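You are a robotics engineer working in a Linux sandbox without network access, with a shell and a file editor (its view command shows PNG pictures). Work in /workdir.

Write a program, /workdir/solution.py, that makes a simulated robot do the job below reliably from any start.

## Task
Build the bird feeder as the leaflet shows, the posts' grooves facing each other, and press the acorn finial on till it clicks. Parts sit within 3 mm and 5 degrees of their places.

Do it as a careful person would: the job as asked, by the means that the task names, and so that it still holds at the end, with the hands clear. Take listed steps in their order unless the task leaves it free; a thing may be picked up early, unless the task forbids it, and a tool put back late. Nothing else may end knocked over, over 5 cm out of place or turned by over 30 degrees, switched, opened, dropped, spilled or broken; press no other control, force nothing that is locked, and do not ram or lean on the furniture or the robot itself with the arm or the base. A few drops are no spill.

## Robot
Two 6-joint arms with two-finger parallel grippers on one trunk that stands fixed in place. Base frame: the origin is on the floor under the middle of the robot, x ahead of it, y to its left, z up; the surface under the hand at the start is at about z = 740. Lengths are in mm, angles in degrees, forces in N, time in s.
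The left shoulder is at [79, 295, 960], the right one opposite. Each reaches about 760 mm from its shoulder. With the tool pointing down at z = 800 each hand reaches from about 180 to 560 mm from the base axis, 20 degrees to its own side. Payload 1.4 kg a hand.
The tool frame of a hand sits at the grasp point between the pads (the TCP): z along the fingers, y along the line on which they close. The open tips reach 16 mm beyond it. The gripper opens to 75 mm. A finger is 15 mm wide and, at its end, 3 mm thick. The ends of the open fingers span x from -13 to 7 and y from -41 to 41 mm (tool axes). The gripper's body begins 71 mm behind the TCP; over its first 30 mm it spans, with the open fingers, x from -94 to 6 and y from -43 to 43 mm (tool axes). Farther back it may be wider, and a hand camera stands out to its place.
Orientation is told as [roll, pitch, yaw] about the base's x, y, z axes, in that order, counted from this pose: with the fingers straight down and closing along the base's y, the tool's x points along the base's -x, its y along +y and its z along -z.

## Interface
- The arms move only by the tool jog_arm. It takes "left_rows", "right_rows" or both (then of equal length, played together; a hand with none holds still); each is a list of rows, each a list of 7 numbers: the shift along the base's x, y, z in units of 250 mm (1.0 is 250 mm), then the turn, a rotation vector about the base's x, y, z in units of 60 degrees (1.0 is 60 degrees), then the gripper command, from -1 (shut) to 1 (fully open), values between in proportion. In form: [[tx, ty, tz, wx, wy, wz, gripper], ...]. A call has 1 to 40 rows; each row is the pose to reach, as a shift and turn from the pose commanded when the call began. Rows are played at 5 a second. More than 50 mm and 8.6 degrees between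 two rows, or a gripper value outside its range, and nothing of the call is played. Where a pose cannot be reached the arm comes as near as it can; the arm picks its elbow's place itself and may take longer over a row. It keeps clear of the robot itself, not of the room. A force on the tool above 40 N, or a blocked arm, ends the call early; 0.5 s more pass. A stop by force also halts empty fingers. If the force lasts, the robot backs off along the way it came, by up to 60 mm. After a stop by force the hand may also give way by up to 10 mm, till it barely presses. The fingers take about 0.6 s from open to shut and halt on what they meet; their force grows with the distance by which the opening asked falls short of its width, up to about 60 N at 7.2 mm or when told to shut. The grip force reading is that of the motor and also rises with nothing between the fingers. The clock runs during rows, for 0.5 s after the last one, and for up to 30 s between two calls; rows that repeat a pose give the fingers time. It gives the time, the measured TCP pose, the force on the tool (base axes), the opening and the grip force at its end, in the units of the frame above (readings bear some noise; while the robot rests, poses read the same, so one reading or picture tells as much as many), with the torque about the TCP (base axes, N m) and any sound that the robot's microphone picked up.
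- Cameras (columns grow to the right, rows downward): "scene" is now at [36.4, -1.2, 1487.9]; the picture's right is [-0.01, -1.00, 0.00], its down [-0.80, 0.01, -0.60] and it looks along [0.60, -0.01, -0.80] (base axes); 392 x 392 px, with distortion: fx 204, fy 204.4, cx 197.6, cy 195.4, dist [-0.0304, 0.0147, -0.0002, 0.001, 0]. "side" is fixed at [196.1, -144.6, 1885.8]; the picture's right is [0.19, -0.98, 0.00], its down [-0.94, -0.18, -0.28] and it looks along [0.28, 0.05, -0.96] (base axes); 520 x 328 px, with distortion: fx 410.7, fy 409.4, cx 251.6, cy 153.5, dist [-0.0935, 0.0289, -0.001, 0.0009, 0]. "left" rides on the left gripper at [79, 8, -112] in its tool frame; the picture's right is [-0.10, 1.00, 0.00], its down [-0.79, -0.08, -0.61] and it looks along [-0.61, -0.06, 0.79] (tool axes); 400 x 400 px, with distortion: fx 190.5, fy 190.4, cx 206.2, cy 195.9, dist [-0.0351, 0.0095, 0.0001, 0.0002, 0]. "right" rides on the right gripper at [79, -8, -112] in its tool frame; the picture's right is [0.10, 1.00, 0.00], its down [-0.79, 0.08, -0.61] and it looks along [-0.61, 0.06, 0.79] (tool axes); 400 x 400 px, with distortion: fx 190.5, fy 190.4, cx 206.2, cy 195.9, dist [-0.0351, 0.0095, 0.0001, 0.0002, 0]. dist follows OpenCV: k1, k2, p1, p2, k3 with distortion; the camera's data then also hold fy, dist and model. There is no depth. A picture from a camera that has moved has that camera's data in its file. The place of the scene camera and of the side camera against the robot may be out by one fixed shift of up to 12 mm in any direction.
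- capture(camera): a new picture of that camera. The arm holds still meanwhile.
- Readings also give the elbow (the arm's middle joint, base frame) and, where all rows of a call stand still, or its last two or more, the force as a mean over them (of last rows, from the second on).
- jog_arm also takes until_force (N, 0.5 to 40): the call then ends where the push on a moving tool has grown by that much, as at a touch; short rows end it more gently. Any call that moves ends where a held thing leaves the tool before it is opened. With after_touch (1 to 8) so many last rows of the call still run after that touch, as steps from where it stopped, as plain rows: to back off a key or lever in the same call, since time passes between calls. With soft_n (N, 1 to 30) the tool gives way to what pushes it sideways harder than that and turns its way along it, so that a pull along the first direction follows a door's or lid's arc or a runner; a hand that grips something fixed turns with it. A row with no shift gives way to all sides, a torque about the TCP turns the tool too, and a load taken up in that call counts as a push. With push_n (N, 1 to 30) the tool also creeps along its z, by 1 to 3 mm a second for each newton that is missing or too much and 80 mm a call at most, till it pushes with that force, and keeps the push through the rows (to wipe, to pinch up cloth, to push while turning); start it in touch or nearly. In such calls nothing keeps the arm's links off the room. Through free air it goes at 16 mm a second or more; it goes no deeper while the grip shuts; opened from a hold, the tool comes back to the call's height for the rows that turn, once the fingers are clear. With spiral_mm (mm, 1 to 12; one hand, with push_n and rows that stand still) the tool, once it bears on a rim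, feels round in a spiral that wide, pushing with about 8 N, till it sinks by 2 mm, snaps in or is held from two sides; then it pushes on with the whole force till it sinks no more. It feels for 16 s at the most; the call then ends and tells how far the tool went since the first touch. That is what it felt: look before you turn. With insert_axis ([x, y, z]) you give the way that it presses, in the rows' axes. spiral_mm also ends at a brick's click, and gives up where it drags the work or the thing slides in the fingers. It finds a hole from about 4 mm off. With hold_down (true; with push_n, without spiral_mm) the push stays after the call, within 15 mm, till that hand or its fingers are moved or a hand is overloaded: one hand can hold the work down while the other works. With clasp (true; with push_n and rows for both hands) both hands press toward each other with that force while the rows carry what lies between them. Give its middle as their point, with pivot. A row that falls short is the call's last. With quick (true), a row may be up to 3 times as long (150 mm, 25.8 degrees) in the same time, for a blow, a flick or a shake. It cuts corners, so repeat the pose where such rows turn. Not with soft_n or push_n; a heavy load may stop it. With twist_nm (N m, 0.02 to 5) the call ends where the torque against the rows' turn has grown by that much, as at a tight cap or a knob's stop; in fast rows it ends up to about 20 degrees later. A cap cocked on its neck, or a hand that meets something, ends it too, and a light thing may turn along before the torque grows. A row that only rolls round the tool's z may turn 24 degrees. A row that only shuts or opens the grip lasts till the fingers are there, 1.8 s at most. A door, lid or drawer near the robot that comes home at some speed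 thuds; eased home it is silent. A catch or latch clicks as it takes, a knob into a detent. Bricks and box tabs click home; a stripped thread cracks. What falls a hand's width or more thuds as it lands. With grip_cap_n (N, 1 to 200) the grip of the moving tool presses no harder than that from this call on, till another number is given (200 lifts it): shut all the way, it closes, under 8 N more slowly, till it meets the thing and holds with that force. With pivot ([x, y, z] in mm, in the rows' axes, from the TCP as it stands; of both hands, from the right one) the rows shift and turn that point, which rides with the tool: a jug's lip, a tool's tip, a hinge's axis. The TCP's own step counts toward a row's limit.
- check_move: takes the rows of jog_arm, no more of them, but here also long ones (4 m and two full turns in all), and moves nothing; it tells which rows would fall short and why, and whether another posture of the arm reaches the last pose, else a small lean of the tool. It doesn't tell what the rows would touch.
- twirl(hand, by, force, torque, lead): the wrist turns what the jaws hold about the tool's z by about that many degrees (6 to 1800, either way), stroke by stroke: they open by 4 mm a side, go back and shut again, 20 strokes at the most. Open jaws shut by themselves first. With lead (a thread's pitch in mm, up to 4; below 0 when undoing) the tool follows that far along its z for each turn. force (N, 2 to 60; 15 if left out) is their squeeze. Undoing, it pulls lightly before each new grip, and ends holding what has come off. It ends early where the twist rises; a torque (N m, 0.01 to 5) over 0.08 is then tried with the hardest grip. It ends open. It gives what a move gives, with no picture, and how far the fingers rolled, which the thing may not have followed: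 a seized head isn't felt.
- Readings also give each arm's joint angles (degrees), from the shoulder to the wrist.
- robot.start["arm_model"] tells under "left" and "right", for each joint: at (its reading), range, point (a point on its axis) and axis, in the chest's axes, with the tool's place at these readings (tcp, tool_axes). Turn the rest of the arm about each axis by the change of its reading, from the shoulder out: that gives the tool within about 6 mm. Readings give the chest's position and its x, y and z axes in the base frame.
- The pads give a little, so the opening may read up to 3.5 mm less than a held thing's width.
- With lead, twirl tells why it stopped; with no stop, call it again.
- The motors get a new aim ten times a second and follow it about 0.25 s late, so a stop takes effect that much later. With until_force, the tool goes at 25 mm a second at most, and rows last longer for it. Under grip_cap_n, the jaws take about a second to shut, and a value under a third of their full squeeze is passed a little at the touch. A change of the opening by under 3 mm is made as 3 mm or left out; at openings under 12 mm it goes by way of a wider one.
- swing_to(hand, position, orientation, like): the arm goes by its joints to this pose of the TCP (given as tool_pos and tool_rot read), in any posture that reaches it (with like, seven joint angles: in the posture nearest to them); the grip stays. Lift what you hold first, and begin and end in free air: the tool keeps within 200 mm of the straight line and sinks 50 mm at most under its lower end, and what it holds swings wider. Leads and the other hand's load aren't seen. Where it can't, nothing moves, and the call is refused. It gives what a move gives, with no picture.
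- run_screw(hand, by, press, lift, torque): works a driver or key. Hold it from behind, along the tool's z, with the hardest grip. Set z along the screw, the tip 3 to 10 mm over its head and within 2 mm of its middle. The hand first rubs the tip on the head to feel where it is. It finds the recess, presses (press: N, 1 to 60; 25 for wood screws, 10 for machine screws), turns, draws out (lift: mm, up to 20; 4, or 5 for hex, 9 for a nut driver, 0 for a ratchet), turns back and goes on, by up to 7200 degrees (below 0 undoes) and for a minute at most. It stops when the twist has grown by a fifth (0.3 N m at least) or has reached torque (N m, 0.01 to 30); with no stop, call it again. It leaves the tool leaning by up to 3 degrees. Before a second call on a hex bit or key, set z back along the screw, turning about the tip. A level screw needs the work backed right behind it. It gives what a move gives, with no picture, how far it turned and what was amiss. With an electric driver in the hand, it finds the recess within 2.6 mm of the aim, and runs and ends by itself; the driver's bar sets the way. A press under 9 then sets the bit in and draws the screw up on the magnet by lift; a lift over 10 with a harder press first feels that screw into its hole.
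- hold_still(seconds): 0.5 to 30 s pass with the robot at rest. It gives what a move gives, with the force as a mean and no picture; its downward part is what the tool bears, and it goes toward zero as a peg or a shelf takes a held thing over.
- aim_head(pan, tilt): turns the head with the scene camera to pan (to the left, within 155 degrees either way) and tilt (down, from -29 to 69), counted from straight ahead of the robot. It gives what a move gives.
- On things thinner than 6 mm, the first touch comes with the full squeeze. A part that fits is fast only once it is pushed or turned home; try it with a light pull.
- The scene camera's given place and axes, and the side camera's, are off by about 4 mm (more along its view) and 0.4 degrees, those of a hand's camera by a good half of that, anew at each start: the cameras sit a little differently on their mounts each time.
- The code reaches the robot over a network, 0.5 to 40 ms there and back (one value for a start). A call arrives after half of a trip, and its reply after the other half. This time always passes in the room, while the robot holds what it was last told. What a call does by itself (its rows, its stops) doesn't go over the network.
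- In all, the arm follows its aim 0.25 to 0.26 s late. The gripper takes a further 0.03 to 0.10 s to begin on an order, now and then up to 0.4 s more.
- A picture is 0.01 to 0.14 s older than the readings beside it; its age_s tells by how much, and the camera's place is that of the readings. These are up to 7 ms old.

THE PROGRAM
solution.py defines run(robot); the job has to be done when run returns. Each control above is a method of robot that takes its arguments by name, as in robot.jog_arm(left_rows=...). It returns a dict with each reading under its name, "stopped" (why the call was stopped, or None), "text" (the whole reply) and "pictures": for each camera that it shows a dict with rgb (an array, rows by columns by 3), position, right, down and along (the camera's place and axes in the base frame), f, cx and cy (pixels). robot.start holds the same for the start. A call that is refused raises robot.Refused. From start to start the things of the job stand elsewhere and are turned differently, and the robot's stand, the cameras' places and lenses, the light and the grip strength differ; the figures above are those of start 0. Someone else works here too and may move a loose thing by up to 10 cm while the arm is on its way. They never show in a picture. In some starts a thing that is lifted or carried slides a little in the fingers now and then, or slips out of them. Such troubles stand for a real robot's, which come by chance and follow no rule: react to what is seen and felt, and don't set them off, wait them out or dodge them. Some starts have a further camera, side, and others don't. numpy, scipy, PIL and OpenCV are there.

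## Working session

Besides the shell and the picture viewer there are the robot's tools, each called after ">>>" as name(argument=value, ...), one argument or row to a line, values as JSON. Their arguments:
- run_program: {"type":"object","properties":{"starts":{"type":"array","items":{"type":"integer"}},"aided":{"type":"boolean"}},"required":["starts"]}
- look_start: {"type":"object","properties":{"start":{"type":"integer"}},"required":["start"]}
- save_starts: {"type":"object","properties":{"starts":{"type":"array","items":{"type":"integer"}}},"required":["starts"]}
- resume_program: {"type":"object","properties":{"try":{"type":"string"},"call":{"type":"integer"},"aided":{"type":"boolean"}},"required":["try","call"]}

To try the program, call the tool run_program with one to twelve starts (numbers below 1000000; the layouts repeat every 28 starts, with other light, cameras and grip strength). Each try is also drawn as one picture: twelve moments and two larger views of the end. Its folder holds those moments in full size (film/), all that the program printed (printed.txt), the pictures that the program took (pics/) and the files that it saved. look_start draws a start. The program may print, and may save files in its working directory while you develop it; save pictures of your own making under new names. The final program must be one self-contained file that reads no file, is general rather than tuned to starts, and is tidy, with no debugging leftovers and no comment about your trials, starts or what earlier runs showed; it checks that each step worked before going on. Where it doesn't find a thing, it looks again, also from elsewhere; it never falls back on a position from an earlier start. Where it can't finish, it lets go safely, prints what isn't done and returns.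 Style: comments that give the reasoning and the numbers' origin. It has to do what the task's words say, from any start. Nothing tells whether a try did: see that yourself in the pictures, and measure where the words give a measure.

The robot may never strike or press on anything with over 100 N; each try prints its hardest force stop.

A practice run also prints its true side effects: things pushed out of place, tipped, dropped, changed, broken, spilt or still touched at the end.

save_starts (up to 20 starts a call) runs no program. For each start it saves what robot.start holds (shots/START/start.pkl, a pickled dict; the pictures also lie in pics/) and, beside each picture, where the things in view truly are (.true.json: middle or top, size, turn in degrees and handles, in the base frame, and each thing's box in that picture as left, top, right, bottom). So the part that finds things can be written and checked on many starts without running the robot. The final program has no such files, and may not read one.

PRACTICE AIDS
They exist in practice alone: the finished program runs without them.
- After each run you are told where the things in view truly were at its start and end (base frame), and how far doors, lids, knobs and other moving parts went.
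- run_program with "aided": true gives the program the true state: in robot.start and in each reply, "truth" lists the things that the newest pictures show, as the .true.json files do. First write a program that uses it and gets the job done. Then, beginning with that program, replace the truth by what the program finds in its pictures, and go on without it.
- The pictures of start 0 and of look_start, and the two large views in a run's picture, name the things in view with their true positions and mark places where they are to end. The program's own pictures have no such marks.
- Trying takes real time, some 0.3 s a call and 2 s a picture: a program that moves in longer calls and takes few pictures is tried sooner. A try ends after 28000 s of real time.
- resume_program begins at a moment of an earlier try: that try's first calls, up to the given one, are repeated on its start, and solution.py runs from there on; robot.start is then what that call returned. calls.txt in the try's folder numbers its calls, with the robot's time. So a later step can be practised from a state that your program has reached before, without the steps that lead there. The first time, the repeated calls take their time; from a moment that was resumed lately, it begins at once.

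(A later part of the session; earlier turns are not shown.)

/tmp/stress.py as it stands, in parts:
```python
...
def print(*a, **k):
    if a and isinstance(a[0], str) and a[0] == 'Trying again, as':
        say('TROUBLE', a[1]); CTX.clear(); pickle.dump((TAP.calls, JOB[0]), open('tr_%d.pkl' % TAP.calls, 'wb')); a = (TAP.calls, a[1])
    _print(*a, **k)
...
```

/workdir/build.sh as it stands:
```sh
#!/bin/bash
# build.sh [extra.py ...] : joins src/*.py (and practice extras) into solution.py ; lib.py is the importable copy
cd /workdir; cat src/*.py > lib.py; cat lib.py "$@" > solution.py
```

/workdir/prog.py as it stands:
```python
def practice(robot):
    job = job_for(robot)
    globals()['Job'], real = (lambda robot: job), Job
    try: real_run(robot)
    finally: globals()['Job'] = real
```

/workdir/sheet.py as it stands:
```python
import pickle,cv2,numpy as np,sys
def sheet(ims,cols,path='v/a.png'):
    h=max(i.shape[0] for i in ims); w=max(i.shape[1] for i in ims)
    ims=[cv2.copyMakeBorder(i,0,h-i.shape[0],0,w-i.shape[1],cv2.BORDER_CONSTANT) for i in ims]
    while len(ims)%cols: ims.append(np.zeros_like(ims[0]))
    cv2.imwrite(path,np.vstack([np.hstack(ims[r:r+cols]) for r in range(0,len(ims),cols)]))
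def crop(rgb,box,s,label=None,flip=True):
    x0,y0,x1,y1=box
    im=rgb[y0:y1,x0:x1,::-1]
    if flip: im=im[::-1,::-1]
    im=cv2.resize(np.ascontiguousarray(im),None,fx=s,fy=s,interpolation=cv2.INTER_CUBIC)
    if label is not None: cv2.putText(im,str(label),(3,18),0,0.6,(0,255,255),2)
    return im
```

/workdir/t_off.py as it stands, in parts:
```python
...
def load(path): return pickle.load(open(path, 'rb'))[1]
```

>>> run_program(
  starts=[204,205,206,207,208,209,210,211,212,213,214,215],
)

```text
start 204: the program ran to its end; ended at 859 s after 412 calls; force stops 0; side effects: none; picture: runs/057_start204/film.png
truly, at the start (base frame, mm): feeder base middle [513.0, -50.0, 758.0], turned 105.0 degrees; seed cone middle [335.0, -72.0, 758.0], turned -100.0 degrees; grooved post middle [635.0, 320.0, 813.0], turned -112.0 degrees; grooved post middle [613.0, 264.0, 813.0], turned -112.0 degrees; grooved post middle [591.0, 209.0, 813.0], turned -112.0 degrees; grooved post middle [569.0, 153.0, 813.0], turned -112.0 degrees; port wall middle [376.0, 294.0, 797.0], turned -1.0 degrees; window pane middle [374.0, 174.0, 797.0], turned -1.0 degrees; port wall middle [375.0, 234.0, 797.0], turned -1.0 degrees; window pane middle [373.0, 114.0, 797.0], turned -1.0 degrees; top frame middle [435.0, -374.0, 746.0], turned 178.0 degrees; feeder roof middle [735.0, -408.0, 787.0], turned 33.0 degrees; round cupola roof middle [335.0, -222.0, 749.0], turned -47.0 degrees; acorn finial middle [562.0, -284.0, 752.0], turned -170.0 degrees; panel rack middle [374.0, 204.0, 754.0], turned -91.0 degrees; post rack middle [602.0, 236.0, 753.0], turned -112.0 degrees
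truly, at the end (base frame, mm): feeder base middle [493.0, -51.0, 758.0], turned 118.0 degrees; seed cone middle [494.0, -51.0, 782.0], turned -104.0 degrees; grooved post middle [425.0, -30.0, 811.0], turned -62.0 degrees; grooved post middle [514.0, 17.0, 811.0], turned -152.0 degrees; grooved post middle [472.0, -118.0, 811.0], turned 28.0 degrees; grooved post middle [561.0, -71.0, 811.0], turned 118.0 degrees; port wall middle [470.0, -6.0, 813.0], turned 28.0 degrees; window pane middle [537.0, -26.0, 813.0], turned -62.0 degrees; port wall middle [517.0, -94.0, 813.0], turned 28.0 degrees; window pane middle [449.0, -73.0, 813.0], turned -62.0 degrees; top frame middle [493.0, -50.0, 870.0], turned -152.0 degrees; feeder roof middle [492.0, -51.0, 915.0], turned 28.0 degrees; round cupola roof middle [493.0, -51.0, 943.0], turned -91.0 degrees; acorn finial middle [492.0, -51.0, 970.0], turned -172.0 degrees; panel rack middle [374.0, 204.0, 754.0], turned -91.0 degrees
Trying again, as the frame is not where it was
The feeder is built, and the acorn has clicked.

start 205: the program ran to its end; ended at 812 s after 382 calls; force stops 0; side effects: none; picture: runs/057_start205/film.png
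truly, at the start (base frame, mm): feeder base middle [402.0, -53.0, 758.0], turned -88.0 degrees; seed cone middle [567.0, -18.0, 758.0], turned -105.0 degrees; grooved post middle [581.0, 261.0, 813.0], turned -81.0 degrees; grooved post middle [590.0, 202.0, 813.0], turned -81.0 degrees; grooved post middle [599.0, 143.0, 813.0], turned -81.0 degrees; grooved post middle [608.0, 84.0, 813.0], turned -81.0 degrees; port wall middle [354.0, 278.0, 797.0], turned 21.0 degrees; window pane middle [397.0, 166.0, 797.0], turned 21.0 degrees; port wall middle [376.0, 222.0, 797.0], turned 21.0 degrees; window pane middle [419.0, 110.0, 797.0], turned 21.0 degrees; top frame middle [354.0, -439.0, 746.0], turned -118.0 degrees; feeder roof middle [561.0, -367.0, 787.0], turned 170.0 degrees; round cupola roof middle [515.0, -199.0, 749.0], turned 162.0 degrees; acorn finial middle [330.0, -211.0, 752.0], turned -142.0 degrees; panel rack middle [386.0, 194.0, 754.0], turned -69.0 degrees; post rack middle [594.0, 172.0, 753.0], turned -81.0 degrees
truly, at the end (base frame, mm): feeder base middle [402.0, -53.0, 758.0], turned -88.0 degrees; seed cone middle [401.0, -53.0, 782.0], turned -123.0 degrees; grooved post middle [453.0, -102.0, 811.0], turned 92.0 degrees; grooved post middle [450.0, -1.0, 811.0], turned -178.0 degrees; grooved post middle [353.0, -105.0, 811.0], turned 1.0 degrees; grooved post middle [350.0, -4.0, 811.0], turned -88.0 degrees; port wall middle [402.0, -103.0, 813.0], turned 1.0 degrees; window pane middle [352.0, -55.0, 813.0], turned -88.0 degrees; port wall middle [399.0, -3.0, 813.0], turned 1.0 degrees; window pane middle [452.0, -52.0, 813.0], turned 92.0 degrees; top frame middle [401.0, -53.0, 870.0], turned 2.0 degrees; feeder roof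 middle [401.0, -53.0, 915.0], turned -178.0 degrees; round cupola roof middle [401.0, -54.0, 943.0], turned -178.0 degrees; acorn finial middle [401.0, -53.0, 970.0], turned -130.0 degrees
Trying again, as the frame is not where it was
The feeder is built, and the acorn has clicked.

start 206: the program ran to its end; ended at 640 s after 329 calls; force stops 0; side effects: none; picture: runs/057_start206/film.png
truly, at the start (base frame, mm): feeder base middle [318.0, 13.0, 758.0], turned -9.0 degrees; seed cone middle [512.0, -6.0, 758.0], turned -140.0 degrees; grooved post middle [559.0, 373.0, 813.0], turned -115.0 degrees; grooved post middle [533.0, 318.0, 813.0], turned -115.0 degrees; grooved post middle [508.0, 264.0, 813.0], turned -115.0 degrees; grooved post middle [482.0, 210.0, 813.0], turned -115.0 degrees; port wall middle [254.0, 350.0, 797.0], turned 17.0 degrees; window pane middle [290.0, 236.0, 797.0], turned 17.0 degrees; port wall middle [272.0, 293.0, 797.0], turned 17.0 degrees; window pane middle [308.0, 178.0, 797.0], turned 17.0 degrees; top frame middle [309.0, -399.0, 746.0], turned 4.0 degrees; feeder roof middle [537.0, -385.0, 787.0], turned 40.0 degrees; round cupola roof middle [581.0, -114.0, 749.0], turned -35.0 degrees; acorn finial middle [422.0, -134.0, 752.0], turned -150.0 degrees; panel rack middle [281.0, 264.0, 754.0], turned -73.0 degrees; post rack middle [520.0, 291.0, 753.0], turned -115.0 degrees
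truly, at the end (base frame, mm): feeder base middle [318.0, 13.0, 758.0], turned -9.0 degrees; seed cone middle [318.0, 13.0, 782.0], turned -130.0 degrees; grooved post middle [276.0, 71.0, 811.0], turned -99.0 degrees; grooved post middle [260.0, -28.0, 811.0], turned -10.0 degrees; grooved post middle [376.0, 55.0, 811.0], turned 171.0 degrees; grooved post middle [359.0, -44.0, 811.0], turned 81.0 degrees; port wall middle [368.0, 6.0, 813.0], turned -100.0 degrees; window pane middle [325.0, 63.0, 813.0], turned -9.0 degrees; port wall middle [268.0, 22.0, 813.0], turned -99.0 degrees; window pane middle [310.0, -36.0, 813.0], turned -9.0 degrees; top frame middle [318.0, 14.0, 870.0], turned 171.0 degrees; feeder roof middle [318.0, 13.0, 915.0], turned 171.0 degrees; round cupola roof middle [318.0, 13.0, 943.0], turned -16.0 degrees; acorn finial middle [318.0, 13.0, 970.0], turned -129.0 degrees; panel rack middle [281.0, 264.0, 754.0], turned -73.0 degrees; post rack middle [520.0, 291.0, 753.0], turned -115.0 degrees
Trying again, as the left hand met something
The feeder is built, and the acorn has clicked.

start 207: the program ran to its end; ended at 672 s after 327 calls; force stops 0; side effects: none; picture: runs/057_start207/film.png
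truly, at the start (base frame, mm): feeder base middle [417.0, 92.0, 758.0], turned 0.0 degrees; seed cone middle [595.0, -173.0, 758.0], turned 104.0 degrees; grooved post middle [558.0, 335.0, 813.0], turned -86.0 degrees; grooved post middle [562.0, 275.0, 813.0], turned -86.0 degrees; grooved post middle [566.0, 216.0, 813.0], turned -86.0 degrees; grooved post middle [570.0, 156.0, 813.0], turned -86.0 degrees; port wall middle [378.0, 411.0, 797.0], turned 5.0 degrees; window pane middle [388.0, 291.0, 797.0], turned 5.0 degrees; port wall middle [383.0, 351.0, 797.0], turned 5.0 degrees; window pane middle [392.0, 232.0, 797.0], turned 5.0 degrees; top frame middle [403.0, -225.0, 746.0], turned -178.0 degrees; feeder roof middle [598.0, -394.0, 787.0], turned -112.0 degrees; round cupola roof middle [632.0, -50.0, 749.0], turned -117.0 degrees; acorn finial middle [348.0, -82.0, 752.0], turned -138.0 degrees; panel rack middle [385.0, 321.0, 754.0], turned -85.0 degrees; post rack middle [564.0, 245.0, 753.0], turned -86.0 degrees
truly, at the end (base frame, mm): feeder base middle [417.0, 92.0, 758.0], turned 0.0 degrees; seed cone middle [417.0, 92.0, 782.0], turned 128.0 degrees; grooved post middle [367.0, 142.0, 811.0], turned -90.0 degrees; grooved post middle [367.0, 42.0, 811.0], turned 0.0 degrees; grooved post middle [468.0, 142.0, 811.0], turned 180.0 degrees; grooved post middle [467.0, 42.0, 811.0], turned 90.0 degrees; port wall middle [467.0, 92.0, 813.0], turned -91.0 degrees; window pane middle [417.0, 142.0, 813.0], turned 0.0 degrees; port wall middle [367.0, 92.0, 813.0], turned -90.0 degrees; window pane middle [416.0, 43.0, 813.0], turned 0.0 degrees; top frame middle [417.0, 93.0, 870.0], turned -90.0 degrees; feeder roof middle [417.0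, 92.0, 915.0], turned 0.0 degrees; round cupola roof middle [417.0, 93.0, 943.0], turned -85.0 degrees; acorn finial middle [417.0, 92.0, 970.0], turned -112.0 degrees; panel rack middle [385.0, 321.0, 754.0], turned -85.0 degrees
The feeder is built, and the acorn has clicked.

start 208: the program ran to its end; ended at 781 s after 381 calls; force stops 0; side effects: none; picture: runs/057_start208/film.png
truly, at the start (base frame, mm): feeder base middle [427.0, -13.0, 758.0], turned 171.0 degrees; seed cone middle [456.0, -168.0, 758.0], turned 56.0 degrees; grooved post middle [626.0, 323.0, 813.0], turned -100.0 degrees; grooved post middle [615.0, 264.0, 813.0], turned -100.0 degrees; grooved post middle [605.0, 205.0, 813.0], turned -100.0 degrees; grooved post middle [594.0, 146.0, 813.0], turned -100.0 degrees; port wall middle [435.0, 323.0, 797.0], turned 5.0 degrees; window pane middle [445.0, 203.0, 797.0], turned 5.0 degrees; port wall middle [440.0, 263.0, 797.0], turned 5.0 degrees; window pane middle [449.0, 143.0, 797.0], turned 5.0 degrees; top frame middle [370.0, -383.0, 746.0], turned 171.0 degrees; feeder roof middle [551.0, -382.0, 787.0], turned -1.0 degrees; round cupola roof middle [643.0, -74.0, 749.0], turned -99.0 degrees; acorn finial middle [413.0, -249.0, 752.0], turned 169.0 degrees; panel rack middle [442.0, 233.0, 754.0], turned -85.0 degrees; post rack middle [610.0, 234.0, 753.0], turned -100.0 degrees
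truly, at the end (base frame, mm): feeder base middle [430.0, -14.0, 758.0], turned -177.0 degrees; seed cone middle [430.0, -14.0, 782.0], turned 78.0 degrees; grooved post middle [377.0, 33.0, 811.0], turned -87.0 degrees; grooved post middle [382.0, -67.0, 811.0], turned 3.0 degrees; grooved post middle [477.0, 39.0, 811.0], turned -177.0 degrees; grooved post middle [483.0, -61.0, 811.0], turned 93.0 degrees; port wall middle [380.0, -17.0, 813.0], turned -87.0 degrees; window pane middle [428.0, 37.0, 813.0], turned 3.0 degrees; port wall middle [480.0, -12.0, 813.0], turned -87.0 degrees; window pane middle [433.0, -64.0, 813.0], turned 3.0 degrees; top frame middle [430.0, -14.0, 870.0], turned -177.0 degrees; feeder roof middle [431.0, -15.0, 915.0], turned 3.0 degrees; round cupola roof middle [431.0, -15.0, 943.0], turned -89.0 degrees; acorn finial middle [431.0, -15.0, 970.0], turned -149.0 degrees; panel rack middle [442.0, 233.0, 754.0], turned -85.0 degrees
The feeder is built, and the acorn has clicked.

start 209: the program ran to its end; ended at 2487 s after 827 calls; force stops 0; side effects: feeder finial on the floor; picture: runs/057_start209/film.png
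truly, at the start (base frame, mm): feeder base middle [420.0, 55.0, 758.0], turned -94.0 degrees; seed cone middle [431.0, -114.0, 758.0], turned 23.0 degrees; grooved post middle [502.0, 382.0, 813.0], turned -96.0 degrees; grooved post middle [495.0, 322.0, 813.0], turned -96.0 degrees; grooved post middle [489.0, 263.0, 813.0], turned -96.0 degrees; grooved post middle [483.0, 203.0, 813.0], turned -96.0 degrees; port wall middle [363.0, 380.0, 797.0], turned 2.0 degrees; window pane middle [366.0, 260.0, 797.0], turned 2.0 degrees; port wall middle [365.0, 320.0, 797.0], turned 2.0 degrees; window pane middle [368.0, 200.0, 797.0], turned 2.0 degrees; top frame middle [291.0, -259.0, 746.0], turned 157.0 degrees; feeder roof middle [605.0, -315.0, 787.0], turned 96.0 degrees; round cupola roof middle [216.0, -61.0, 749.0], turned 63.0 degrees; acorn finial middle [236.0, 138.0, 752.0], turned -99.0 degrees; panel rack middle [366.0, 290.0, 754.0], turned -88.0 degrees; post rack middle [492.0, 292.0, 753.0], turned -96.0 degrees
truly, at the end (base frame, mm): feeder base middle [420.0, 55.0, 758.0], turned -94.0 degrees; seed cone middle [420.0, 54.0, 782.0], turned 42.0 degrees; grooved post middle [373.0, 109.0, 811.0], turned -94.0 degrees; grooved post middle [366.0, 9.0, 811.0], turned -4.0 degrees; grooved post middle [474.0, 102.0, 811.0], turned 177.0 degrees; grooved post middle [467.0, 2.0, 811.0], turned 86.0 degrees; port wall middle [470.0, 53.0, 813.0], turned -94.0 degrees; window pane middle [424.0, 106.0, 813.0], turned -4.0 degrees; port wall middle [370.0, 60.0, 813.0], turned -94.0 degrees; window pane middle [417.0, 6.0, 813.0], turned -4.0 degrees; top frame middle [420.0, 56.0, 870.0], turned 86.0 degrees; feeder roof middle [420.0, 56.0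, 915.0], turned 176.0 degrees; round cupola roof middle [420.0, 57.0, 943.0], turned 143.0 degrees; acorn finial middle [127.0, 372.0, 12.0], turned 179.0 degrees; panel rack middle [366.0, 290.0, 754.0], turned -88.0 degrees; post rack middle [492.0, 292.0, 753.0], turned -96.0 degrees
Trying again, as the base is not where it was
Trying again, as the acorn is not where it was
Trying again, as the acorn is not to be found
Trying again, as the acorn is not to be found
Trying again, as the acorn is not to be found
Trying again, as the acorn is not to be found
Trying again, as the acorn is not to be found
Trying again, as the acorn is not to be found
Trying again, as the acorn is not to be found
Trying again, as the acorn is not to be found
Trying again, as the acorn is not to be found
Trying again, as the acorn is not to be found
Trying again, as the acorn is not to be found
Giving up, as the acorn is not to be found. Not done: acorn

start 210: the program ran to its end; ended at 1019 s after 529 calls; force stops 0; side effects: none; picture: runs/057_start210/film.png
truly, at the start (base frame, mm): feeder base middle [492.0, -34.0, 758.0], turned 76.0 degrees; seed cone middle [657.0, -33.0, 758.0], turned 69.0 degrees; grooved post middle [537.0, 362.0, 813.0], turned -90.0 degrees; grooved post middle [538.0, 302.0, 813.0], turned -90.0 degrees; grooved post middle [538.0, 242.0, 813.0], turned -90.0 degrees; grooved post middle [538.0, 182.0, 813.0], turned -90.0 degrees; port wall middle [401.0, 303.0, 797.0], turned -2.0 degrees; window pane middle [398.0, 183.0, 797.0], turned -2.0 degrees; port wall middle [399.0, 243.0, 797.0], turned -2.0 degrees; window pane middle [396.0, 123.0, 797.0], turned -2.0 degrees; top frame middle [429.0, -253.0, 746.0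], turned -87.0 degrees; feeder roof middle [571.0, -462.0, 787.0], turned 64.0 degrees; round cupola roof middle [321.0, -76.0, 749.0], turned 26.0 degrees; acorn finial middle [582.0, -202.0, 752.0], turned -58.0 degrees; panel rack middle [398.0, 213.0, 754.0], turned -92.0 degrees
truly, at the end (base frame, mm): feeder base middle [498.0, -32.0, 758.0], turned 117.0 degrees; seed cone middle [498.0, -32.0, 782.0], turned 108.0 degrees; grooved post middle [431.0, -9.0, 811.0], turned -63.0 degrees; grooved post middle [520.0, 36.0, 811.0], turned -153.0 degrees; grooved post middle [475.0, -99.0, 811.0], turned 26.0 degrees; grooved post middle [565.0, -54.0, 811.0], turned 116.0 degrees; port wall middle [521.0, -76.0, 813.0], turned 27.0 degrees; window pane middle [543.0, -9.0, 813.0], turned -63.0 degrees; port wall middle [476.0, 13.0, 813.0], turned 26.0 degrees; window pane middle [453.0, -54.0, 813.0], turned -63.0 degrees; top frame middle [498.0, -32.0, 870.0], turned -63.0 degrees; feeder roof middle [498.0, -31.0, 915.0], turned 117.0 degrees; round cupola roof middle [497.0, -31.0, 943.0], turned -31.0 degrees; acorn finial middle [498.0, -31.0, 970.0], turned -153.0 degrees; panel rack middle [398.0, 213.0, 754.0], turned -92.0 degrees
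Trying again, as the post does not go home
Trying again, as the post does not go home
Trying again, as the post does not go home
Trying again, as the post does not go home
Trying again, as the post does not go home
Trying again, as the post does not go home
Trying again, as the post does not go home
Trying again, as the post does not go home
The feeder is built, and the acorn has clicked.

start 211: the program ran to its end; ended at 977 s after 468 calls; force stops 0; side effects: none; picture: runs/057_start211/film.png
truly, at the start (base frame, mm): feeder base middle [598.0, 14.0, 758.0], turned 129.0 degrees; seed cone middle [378.0, 49.0, 758.0], turned 154.0 degrees; grooved post middle [527.0, 373.0, 813.0], turned -83.0 degrees; grooved post middle [535.0, 313.0, 813.0], turned -83.0 degrees; grooved post middle [542.0, 254.0, 813.0], turned -83.0 degrees; grooved post middle [549.0, 194.0, 813.0], turned -83.0 degrees; port wall middle [422.0, 431.0, 797.0], turned -4.0 degrees; window pane middle [414.0, 311.0, 797.0], turned -4.0 degrees; port wall middle [418.0, 371.0, 797.0], turned -4.0 degrees; window pane middle [410.0, 251.0, 797.0], turned -4.0 degrees; top frame middle [423.0, -381.0, 746.0], turned 92.0 degrees; feeder roof middle [595.0, -370.0, 787.0], turned 177.0 degrees; round cupola roof middle [514.0, -198.0, 749.0], turned -165.0 degrees; acorn finial middle [596.0, -243.0, 752.0], turned 108.0 degrees; panel rack middle [416.0, 341.0, 754.0], turned -94.0 degrees; post rack middle [538.0, 284.0, 753.0], turned -83.0 degrees
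truly, at the end (base frame, mm): feeder base middle [523.0, -11.0, 758.0], turned 115.0 degrees; seed cone middle [523.0, -11.0, 782.0], turned 109.0 degrees; grooved post middle [457.0, 13.0, 811.0], turned -64.0 degrees; grooved post middle [548.0, 55.0, 811.0], turned -155.0 degrees; grooved post middle [499.0, -78.0, 811.0], turned 26.0 degrees; grooved post middle [590.0, -35.0, 811.0], turned 115.0 degrees; port wall middle [545.0, -56.0, 813.0], turned 25.0 degrees; window pane middle [479.0, -33.0, 813.0], turned -65.0 degrees; port wall middle [502.0, 34.0, 813.0], turned 25.0 degrees; window pane middle [569.0, 10.0, 813.0], turned -65.0 degrees; top frame middle [523.0, -12.0, 870.0], turned 115.0 degrees; feeder roof middle [522.0, -11.0, 915.0], turned -155.0 degrees; round cupola roof middle [522.0, -11.0, 943.0], turned -170.0 degrees; acorn finial middle [522.0, -11.0, 970.0], turned -121.0 degrees; panel rack middle [416.0, 341.0, 754.0], turned -94.0 degrees
The feeder is built, and the acorn has clicked.

start 212: the program ran to its end; ended at 752 s after 363 calls; force stops 0; side effects: none; picture: runs/057_start212/film.png
truly, at the start (base frame, mm): feeder base middle [499.0, 26.0, 758.0], turned -73.0 degrees; seed cone middle [660.0, 130.0, 758.0], turned 72.0 degrees; grooved post middle [616.0, 441.0, 813.0], turned -86.0 degrees; grooved post middle [620.0, 381.0, 813.0], turned -86.0 degrees; grooved post middle [625.0, 321.0, 813.0], turned -86.0 degrees; grooved post middle [629.0, 261.0, 813.0], turned -86.0 degrees; port wall middle [480.0, 452.0, 797.0], turned -5.0 degrees; window pane middle [469.0, 333.0, 797.0], turned -5.0 degrees; port wall middle [474.0, 392.0, 797.0], turned -5.0 degrees; window pane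 middle [463.0, 273.0, 797.0], turned -5.0 degrees; top frame middle [389.0, -362.0, 746.0], turned 97.0 degrees; feeder roof middle [675.0, -320.0, 787.0], turned -6.0 degrees; round cupola roof middle [350.0, -164.0, 749.0], turned -149.0 degrees; acorn finial middle [456.0, -231.0, 752.0], turned -154.0 degrees; panel rack middle [472.0, 362.0, 754.0], turned -95.0 degrees
truly, at the end (base frame, mm): feeder base middle [498.0, 26.0, 758.0], turned -73.0 degrees; seed cone middle [498.0, 25.0, 782.0], turned 56.0 degrees; grooved post middle [436.0, 60.0, 811.0], turned -73.0 degrees; grooved post middle [465.0, -37.0, 811.0], turned 16.0 degrees; grooved post middle [532.0, 88.0, 811.0], turned -164.0 degrees; grooved post middle [561.0, -9.0, 811.0], turned 106.0 degrees; port wall middle [484.0, 74.0, 813.0], turned 16.0 degrees; window pane middle [451.0, 11.0, 813.0], turned -73.0 degrees; port wall middle [512.0, -22.0, 813.0], turned 16.0 degrees; window pane middle [546.0, 39.0, 813.0], turned -74.0 degrees; top frame middle [498.0, 25.0, 870.0], turned 107.0 degrees; feeder roof middle [497.0, 26.0, 915.0], turned 16.0 degrees; round cupola roof middle [496.0, 26.0, 943.0], turned -116.0 degrees; acorn finial middle [497.0, 26.0, 970.0], turned -151.0 degrees; panel rack middle [471.0, 363.0, 754.0], turned -95.0 degrees
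The feeder is built, and the acorn has clicked.

start 213: the program ran to its end; ended at 885 s after 412 calls; force stops 0; side effects: none; picture: runs/057_start213/film.png
truly, at the start (base frame, mm): feeder base middle [485.0, -4.0, 758.0], turned -90.0 degrees; seed cone middle [659.0, -206.0, 758.0], turned 84.0 degrees; grooved post middle [515.0, 389.0, 813.0], turned -77.0 degrees; grooved post middle [528.0, 331.0, 813.0], turned -77.0 degrees; grooved post middle [541.0, 272.0, 813.0], turned -77.0 degrees; grooved post middle [555.0, 214.0, 813.0], turned -77.0 degrees; port wall middle [389.0, 318.0, 797.0], turned -8.0 degrees; window pane middle [372.0, 199.0, 797.0], turned -8.0 degrees; port wall middle [380.0, 258.0, 797.0], turned -8.0 degrees; window pane middle [364.0, 139.0, 797.0], turned -8.0 degrees; top frame middle [357.0, -291.0, 746.0], turned 6.0 degrees; feeder roof middle [526.0, -368.0, 787.0], turned -87.0 degrees; round cupola roof middle [329.0, 19.0, 749.0], turned 115.0 degrees; acorn finial middle [471.0, -160.0, 752.0], turned -103.0 degrees; panel rack middle [376.0, 228.0, 754.0], turned -98.0 degrees; post rack middle [535.0, 301.0, 753.0], turned -77.0 degrees
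truly, at the end (base frame, mm): feeder base middle [514.0, -11.0, 758.0], turned -62.0 degrees; seed cone middle [514.0, -11.0, 782.0], turned 148.0 degrees; grooved post middle [447.0, 10.0, 811.0], turned -62.0 degrees; grooved post middle [535.0, 57.0, 811.0], turned -152.0 degrees; grooved post middle [582.0, -32.0, 811.0], turned 117.0 degrees; grooved post middle [493.0, -79.0, 811.0], turned 28.0 degrees; port wall middle [491.0, 34.0, 813.0], turned 27.0 degrees; window pane middle [470.0, -35.0, 813.0], turned -62.0 degrees; port wall middle [538.0, -55.0, 813.0], turned 28.0 degrees; window pane middle [560.0, 12.0, 813.0], turned -62.0 degrees; top frame middle [514.0, -12.0, 870.0], turned 28.0 degrees; feeder roof middle [513.0, -12.0, 915.0], turned -62.0 degrees; round cupola roof middle [514.0, -12.0, 943.0], turned 65.0 degrees; acorn finial middle [513.0, -12.0, 970.0], turned -176.0 degrees; panel rack middle [376.0, 229.0, 754.0], turned -98.0 degrees
The feeder is built, and the acorn has clicked.

start 214: the program ran to its end; ended at 760 s after 376 calls; force stops 0; side effects: none; picture: runs/057_start214/film.png
truly, at the start (base frame, mm): feeder base middle [457.0, -24.0, 758.0], turned 113.0 degrees; seed cone middle [467.0, -255.0, 758.0], turned -96.0 degrees; grooved post middle [606.0, 338.0, 813.0], turned -89.0 degrees; grooved post middle [607.0, 278.0, 813.0], turned -89.0 degrees; grooved post middle [609.0, 218.0, 813.0], turned -89.0 degrees; grooved post middle [610.0, 158.0, 813.0], turned -89.0 degrees; port wall middle [369.0, 324.0, 797.0], turned 24.0 degrees; window pane middle [419.0, 215.0, 797.0], turned 24.0 degrees; port wall middle [394.0, 269.0, 797.0], turned 24.0 degrees; window pane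 middle [444.0, 160.0, 797.0], turned 24.0 degrees; top frame middle [347.0, -396.0, 746.0], turned -73.0 degrees; feeder roof middle [551.0, -436.0, 787.0], turned 78.0 degrees; round cupola roof middle [550.0, -214.0, 749.0], turned 120.0 degrees; acorn finial middle [343.0, -242.0, 752.0], turned 140.0 degrees; panel rack middle [407.0, 242.0, 754.0], turned -66.0 degrees; post rack middle [608.0, 248.0, 753.0], turned -89.0 degrees
truly, at the end (base frame, mm): feeder base middle [457.0, -24.0, 758.0], turned 113.0 degrees; seed cone middle [457.0, -24.0, 782.0], turned -66.0 degrees; grooved post middle [391.0, 2.0, 811.0], turned -67.0 degrees; grooved post middle [483.0, 42.0, 811.0], turned -157.0 degrees; grooved post middle [430.0, -90.0, 811.0], turned 23.0 degrees; grooved post middle [522.0, -50.0, 811.0], turned 113.0 degrees; port wall middle [436.0, 22.0, 813.0], turned 23.0 degrees; window pane middle [410.0, -43.0, 813.0], turned -67.0 degrees; port wall middle [476.0, -70.0, 813.0], turned 23.0 degrees; window pane middle [502.0, -4.0, 813.0], turned -67.0 degrees; top frame middle [455.0, -24.0, 870.0], turned -67.0 degrees; feeder roof middle [455.0, -23.0, 915.0], turned 113.0 degrees; round cupola roof middle [454.0, -23.0, 943.0], turned 144.0 degrees; acorn finial middle [455.0, -23.0, 970.0], turned -143.0 degrees; panel rack middle [406.0, 242.0, 754.0], turned -66.0 degrees
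The feeder is built, and the acorn has clicked.

start 215: the program ran to its end; ended at 726 s after 344 calls; force stops 0; side effects: none; picture: runs/057_start215/film.png
truly, at the start (base frame, mm): feeder base middle [400.0, -40.0, 758.0], turned 76.0 degrees; seed cone middle [558.0, 64.0, 758.0], turned -74.0 degrees; grooved post middle [568.0, 403.0, 813.0], turned -72.0 degrees; grooved post middle [587.0, 346.0, 813.0], turned -72.0 degrees; grooved post middle [606.0, 289.0, 813.0], turned -72.0 degrees; grooved post middle [624.0, 232.0, 813.0], turned -72.0 degrees; port wall middle [409.0, 325.0, 797.0], turned -4.0 degrees; window pane middle [400.0, 205.0, 797.0], turned -4.0 degrees; port wall middle [404.0, 265.0, 797.0], turned -4.0 degrees; window pane middle [396.0, 145.0, 797.0], turned -4.0 degrees; top frame middle [385.0, -416.0, 746.0], turned 0.0 degrees; feeder roof middle [569.0, -341.0, 787.0], turned -71.0 degrees; round cupola roof middle [610.0, -64.0, 749.0], turned 54.0 degrees; acorn finial middle [323.0, -197.0, 752.0], turned 22.0 degrees; panel rack middle [402.0, 235.0, 754.0], turned -94.0 degrees
truly, at the end (base frame, mm): feeder base middle [400.0, -40.0, 758.0], turned 76.0 degrees; seed cone middle [401.0, -40.0, 782.0], turned -130.0 degrees; grooved post middle [340.0, -77.0, 811.0], turned -14.0 degrees; grooved post middle [437.0, -100.0, 811.0], turned 77.0 degrees; grooved post middle [461.0, -3.0, 811.0], turned 166.0 degrees; grooved post middle [364.0, 21.0, 811.0], turned -104.0 degrees; port wall middle [352.0, -29.0, 813.0], turned -104.0 degrees; window pane middle [413.0, 9.0, 813.0], turned -14.0 degrees; port wall middle [449.0, -52.0, 813.0], turned -104.0 degrees; window pane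 middle [388.0, -89.0, 813.0], turned -14.0 degrees; top frame middle [400.0, -41.0, 870.0], turned 76.0 degrees; feeder roof middle [400.0, -41.0, 915.0], turned -15.0 degrees; round cupola roof middle [400.0, -41.0, 943.0], turned 41.0 degrees; acorn finial middle [400.0, -41.0, 970.0], turned 152.0 degrees; panel rack middle [402.0, 235.0, 754.0], turned -94.0 degrees
The feeder is built, and the acorn has clicked.
```

```bash
cd /workdir; cp solution.py /tmp/clean_057.py; ls runs/057_start209 runs/057_start209/pics | head -30; grep -n -i -E "thud|click|snap" runs/057_start209/calls.txt | cut -c1-200; sed -n 1,5p runs/057_start209/calls.txt | cut -c1-250; sed -n 280,335p runs/057_start209/calls.txt | cut -c1-200
```

```text
runs/057_start209:
calls.txt
film
film.png
pics
printed.txt
solution.py

runs/057_start209/pics:
000_left.json
000_left.png
000_right.json
000_right.png
000_scene.json
000_scene.png
000_side.json
000_side.png
004_scene.json
004_scene.png
007_right.json
007_right.png
009_right.json
009_right.png
013_left.json
013_left.png
016_left.json
016_left.png
021_right.json
021_right.png
023_right.json
1 3.2 s jog_arm
2 8.2 s jog_arm
3 8.2 s capture
4 18.0 s jog_arm
5 18.0 s capture
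280 597.3 s jog_arm
281 599.0 s jog_arm
282 599.0 s capture
283 600.5 s jog_arm
284 600.5 s capture
285 603.6 s jog_arm
286 605.5 s jog_arm
287 607.0 s jog_arm
288 608.7 s jog_arm
289 608.7 s capture
290 616.2 s jog_arm
291 616.3 s capture
292 617.9 s jog_arm
293 617.9 s capture
294 619.3 s jog_arm
295 620.4 s jog_arm
296 621.5 s jog_arm
297 623.0 s jog_arm
298 624.7 s jog_arm
299 630.0 s jog_arm
300 631.6 s jog_arm
301 637.0 s jog_arm
302 637.0 s capture
303 641.4 s jog_arm
304 647.6 s jog_arm
305 647.6 s capture
306 653.7 s jog_arm
307 659.0 s jog_arm
308 659.0 s capture
309 664.3 s jog_arm
310 670.4 s jog_arm
311 670.5 s capture
312 676.6 s jog_arm
313 676.6 s capture
314 681.9 s jog_arm
315 682.0 s capture
316 687.3 s jog_arm
317 693.1 s jog_arm
318 693.1 s capture
319 698.9 s jog_arm
320 703.8 s jog_arm
321 703.8 s capture
322 708.8 s jog_arm
323 716.0 s jog_arm
324 716.0 s capture
325 719.5 s jog_arm
326 719.5 s capture
327 723.8 s jog_arm
328 729.3 s jog_arm
329 729.3 s capture
330 734.8 s jog_arm
331 738.2 s jog_arm
332 738.2 s capture
333 741.7 s jog_arm
334 748.6 s jog_arm
335 748.6 s capture
```

View /workdir/runs/057_start209/film.png

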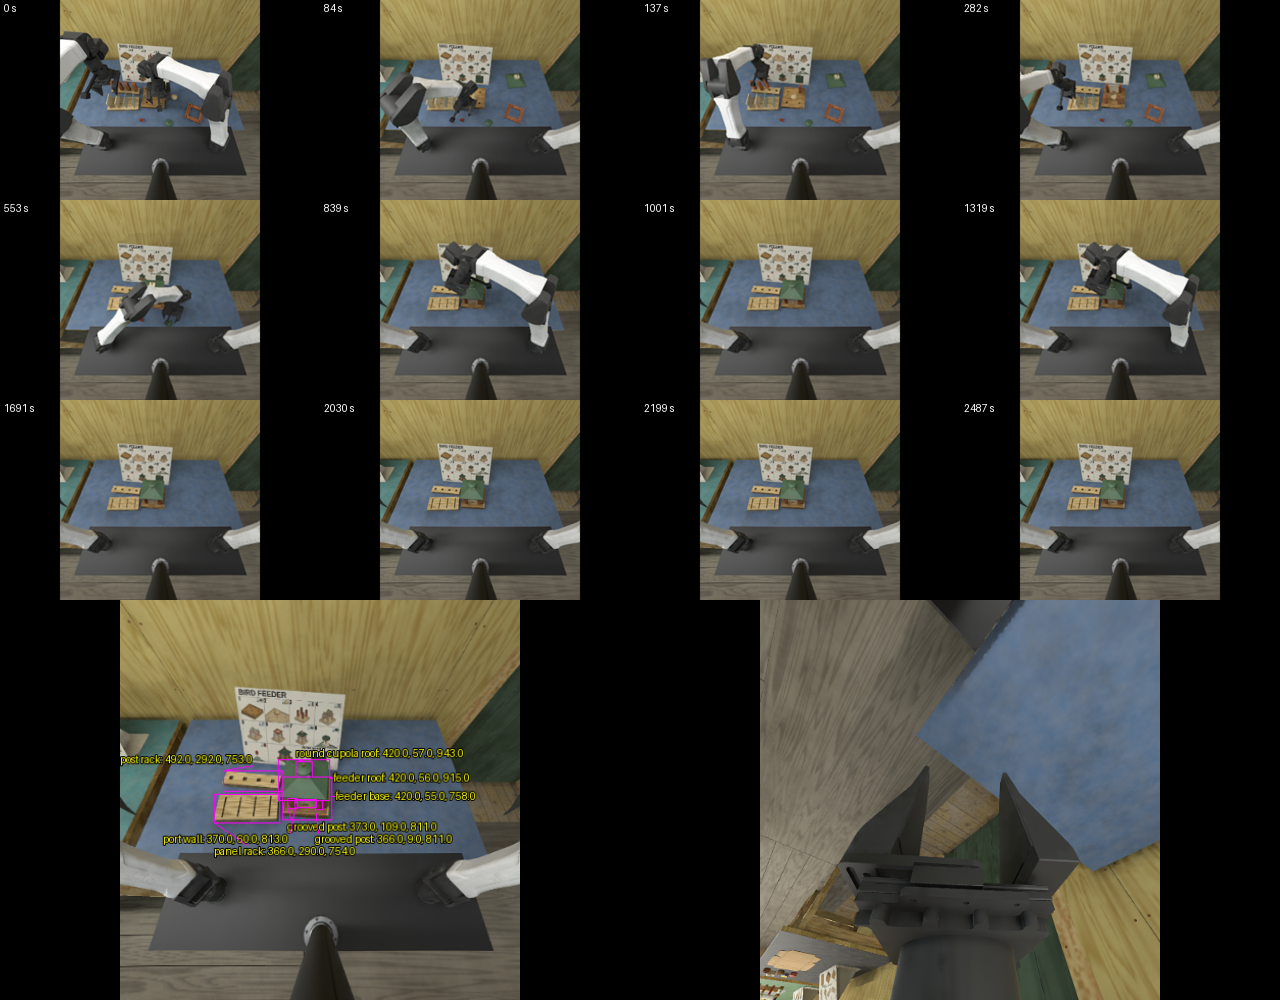

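```bash
cd /workdir; ls runs/057_start209/pics/*.png | sed -n 78,104p | xargs -n1 basename | tr '\n' ' '; python3 - <<'E'
import cv2,glob,numpy as np
from sheet import sheet
fs=[f for f in sorted(glob.glob('runs/057_start209/pics/*.png')) if 288<=int(f.split('/')[-1][:3])<=313]
ims=[]
for f in fs[:8]:
    im=cv2.imread(f); im=cv2.resize(im,(420,420))
    if 'scene' not in f: im=np.ascontiguousarray(im[::-1,::-1])
    cv2.putText(im,f.split('/')[-1],(3,14),0,0.5,(0,255,0),1); ims.append(im)
sheet(ims,4)
E
cat runs/057_start209/pics/294_*.json | head -30
```

```text
308_left.png 310_left.png 316_left.png 318_left.png 320_left.png 325_left.png 327_left.png 332_left.png 335_left.png 337_left.png 346_left.png 349_right.png 353_left.png 356_right.png 358_scene.png 360_right.png 363_right.png 366_left.png 370_right.png 372_right.png 375_left.png 378_right.png 381_left.png 384_left.png 387_right.png 390_left.png 393_right.png {"position": [416.4, -92.1, 1034.6], "right": [-0.9979, -0.0104, -0.0632], "down": [-0.063, 0.3362, 0.9397], "along": [0.0114, 0.9417, -0.3361], "f": 190.5, "cx": 206.2, "cy": 195.9, "fy": 190.4, "dist": [-0.0351, 0.0095, 0.0001, 0.0002, 0], "model": "radial", "age_s": 0.044}
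```

View /workdir/v/a.png

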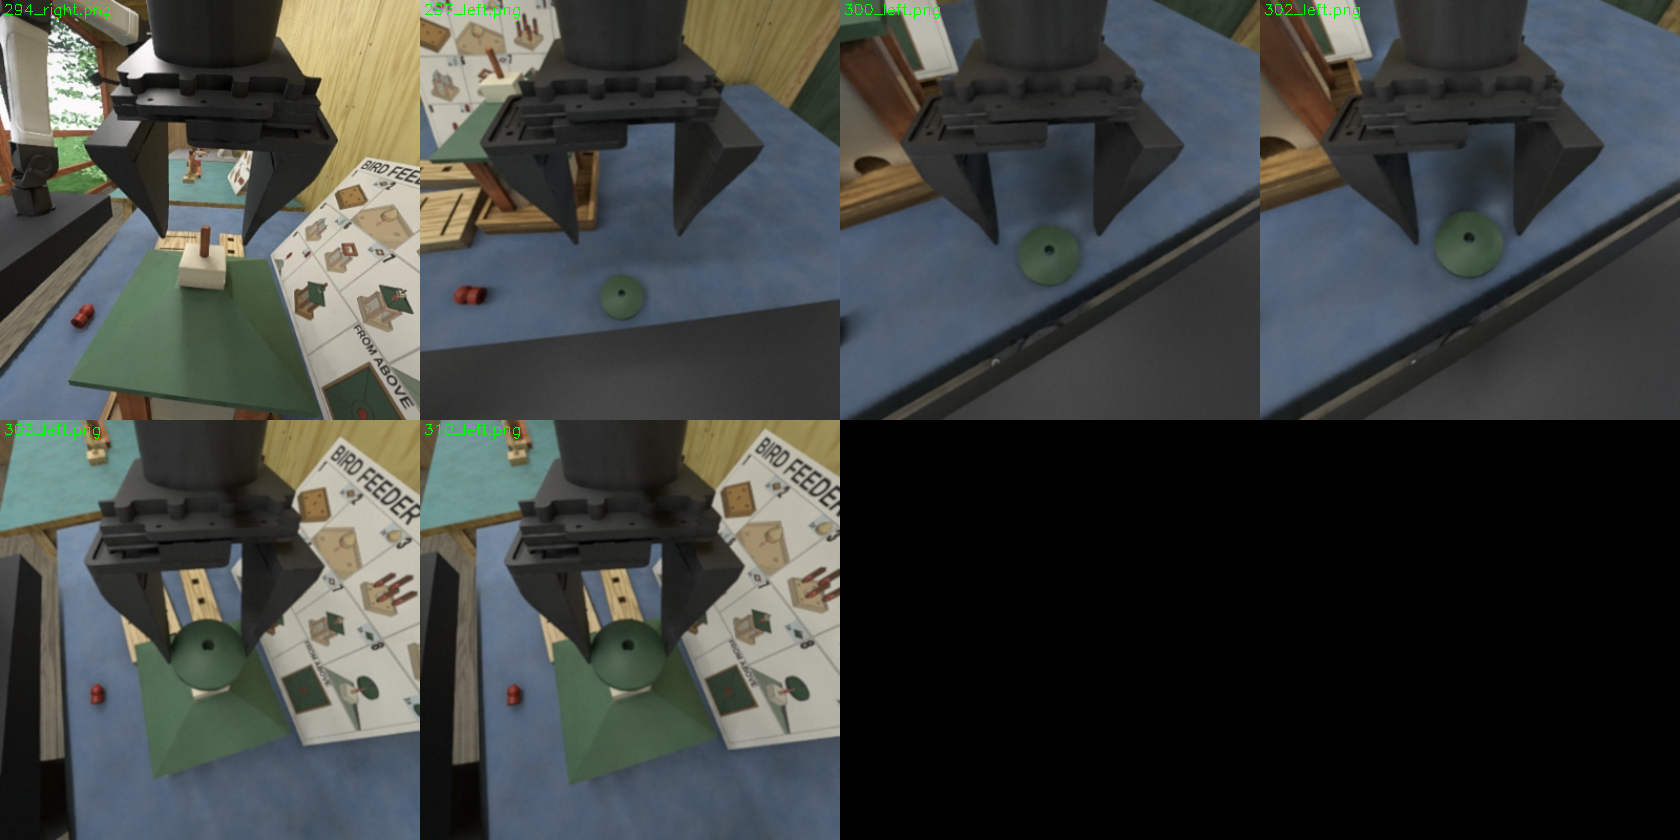

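```bash
cd /workdir; python3 - <<'E'
import cv2,glob,numpy as np,json
from sheet import sheet
fs=[f for f in sorted(glob.glob('runs/057_start209/pics/*.png')) if 316<=int(f.split('/')[-1][:3])<=358]
ims=[]
for f in fs[:12]:
    im=cv2.imread(f); im=cv2.resize(im,(420,420))
    if 'scene' not in f: im=np.ascontiguousarray(im[::-1,::-1])
    j=json.load(open(f[:-3]+'json')); print(f[-14:], j['position'], j['along'])
    cv2.putText(im,f.split('/')[-1],(3,14),0,0.5,(0,255,0),1); ims.append(im)
sheet(ims,4)
E
```

```text
s/316_left.png [398.1, 6.3, 1120.2] [0.1982, 0.4405, -0.8756]
s/318_left.png [281.8, 114.0, 1040.4] [0.8385, -0.4212, -0.3456]
s/320_left.png [299.9, 118.7, 1020.6] [0.826, -0.4525, -0.3363]
s/325_left.png [331.1, 148.0, 1062.2] [0.6388, -0.6849, -0.3505]
s/327_left.png [332.0, 149.9, 1051.7] [0.6353, -0.6866, -0.3536]
s/332_left.png [316.8, 164.6, 1046.2] [0.6387, -0.6846, -0.3514]
s/335_left.png [221.6, 107.5, 932.4] [0.133, 0.3772, -0.9166]
s/337_left.png [220.1, 100.6, 907.4] [0.1363, 0.3702, -0.9189]
s/346_left.png [384.3, 180.3, 943.9] [-0.0565, 0.7927, -0.607]
/349_right.png [304.4, -27.4, 1080.6] [0.0977, 0.9372, -0.3349]
s/353_left.png [289.7, 425.7, 909.1] [0.4122, -0.8277, -0.381]
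/356_right.png [302.7, -27.2, 1079.1] [0.0972, 0.9365, -0.337]
```

View /workdir/v/a.png

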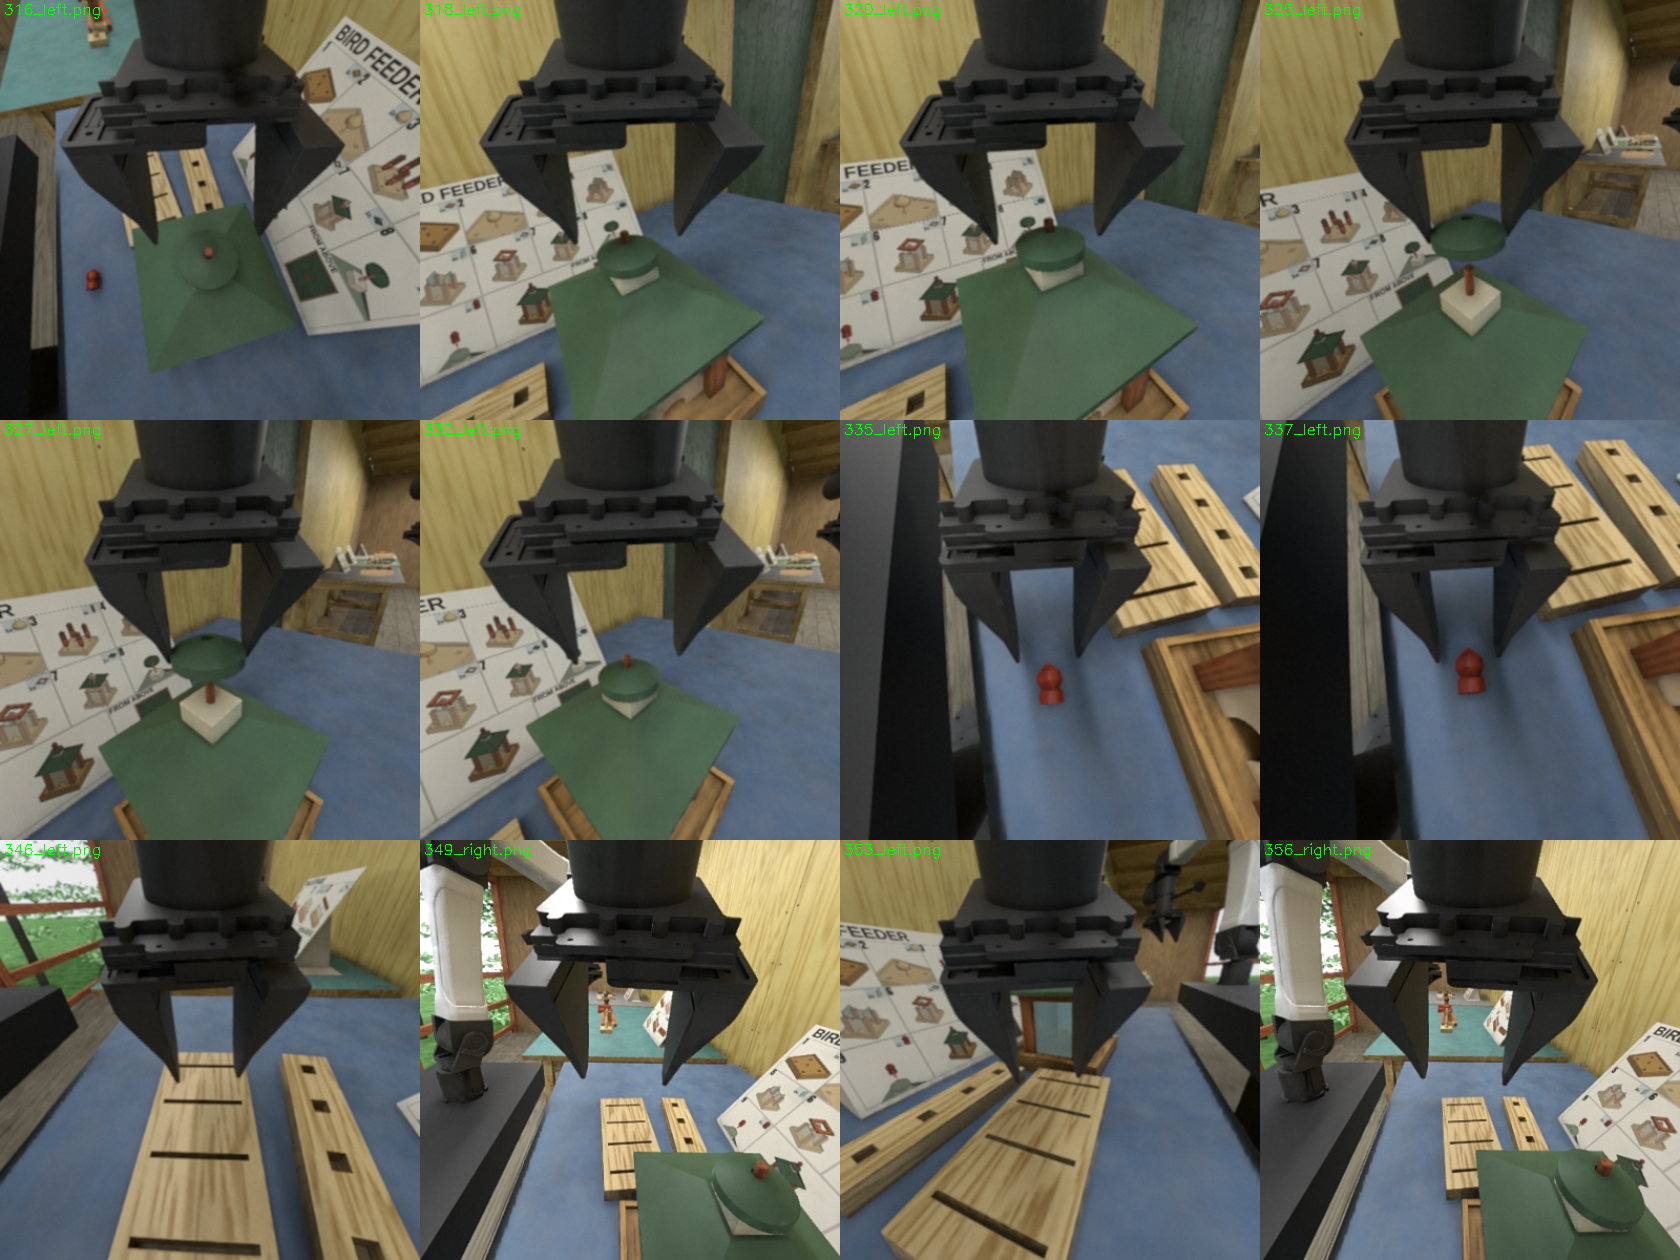

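```bash
cd /workdir; for f in $(grep -l "not to be found" runs/*/printed.txt); do echo $f $(grep -c "not to be found" $f) $(grep -E "built|Giving" $f | cut -c1-50); done; ./build.sh dbg.py prog.py
```

```text
runs/021_start1/printed.txt 1
runs/023_start22/printed.txt 9 Giving up, as the acorn is not to be found. Not do
runs/035_start164/printed.txt 4 Giving up, as the cone is not to be found. Not don
runs/036_start153/printed.txt 7
runs/036_start164/printed.txt 1
runs/037_start153/printed.txt 10
runs/056_start134/printed.txt 12 Giving up, as the acorn is not to be found. Not do
runs/057_start209/printed.txt 12 Giving up, as the acorn is not to be found. Not do
```

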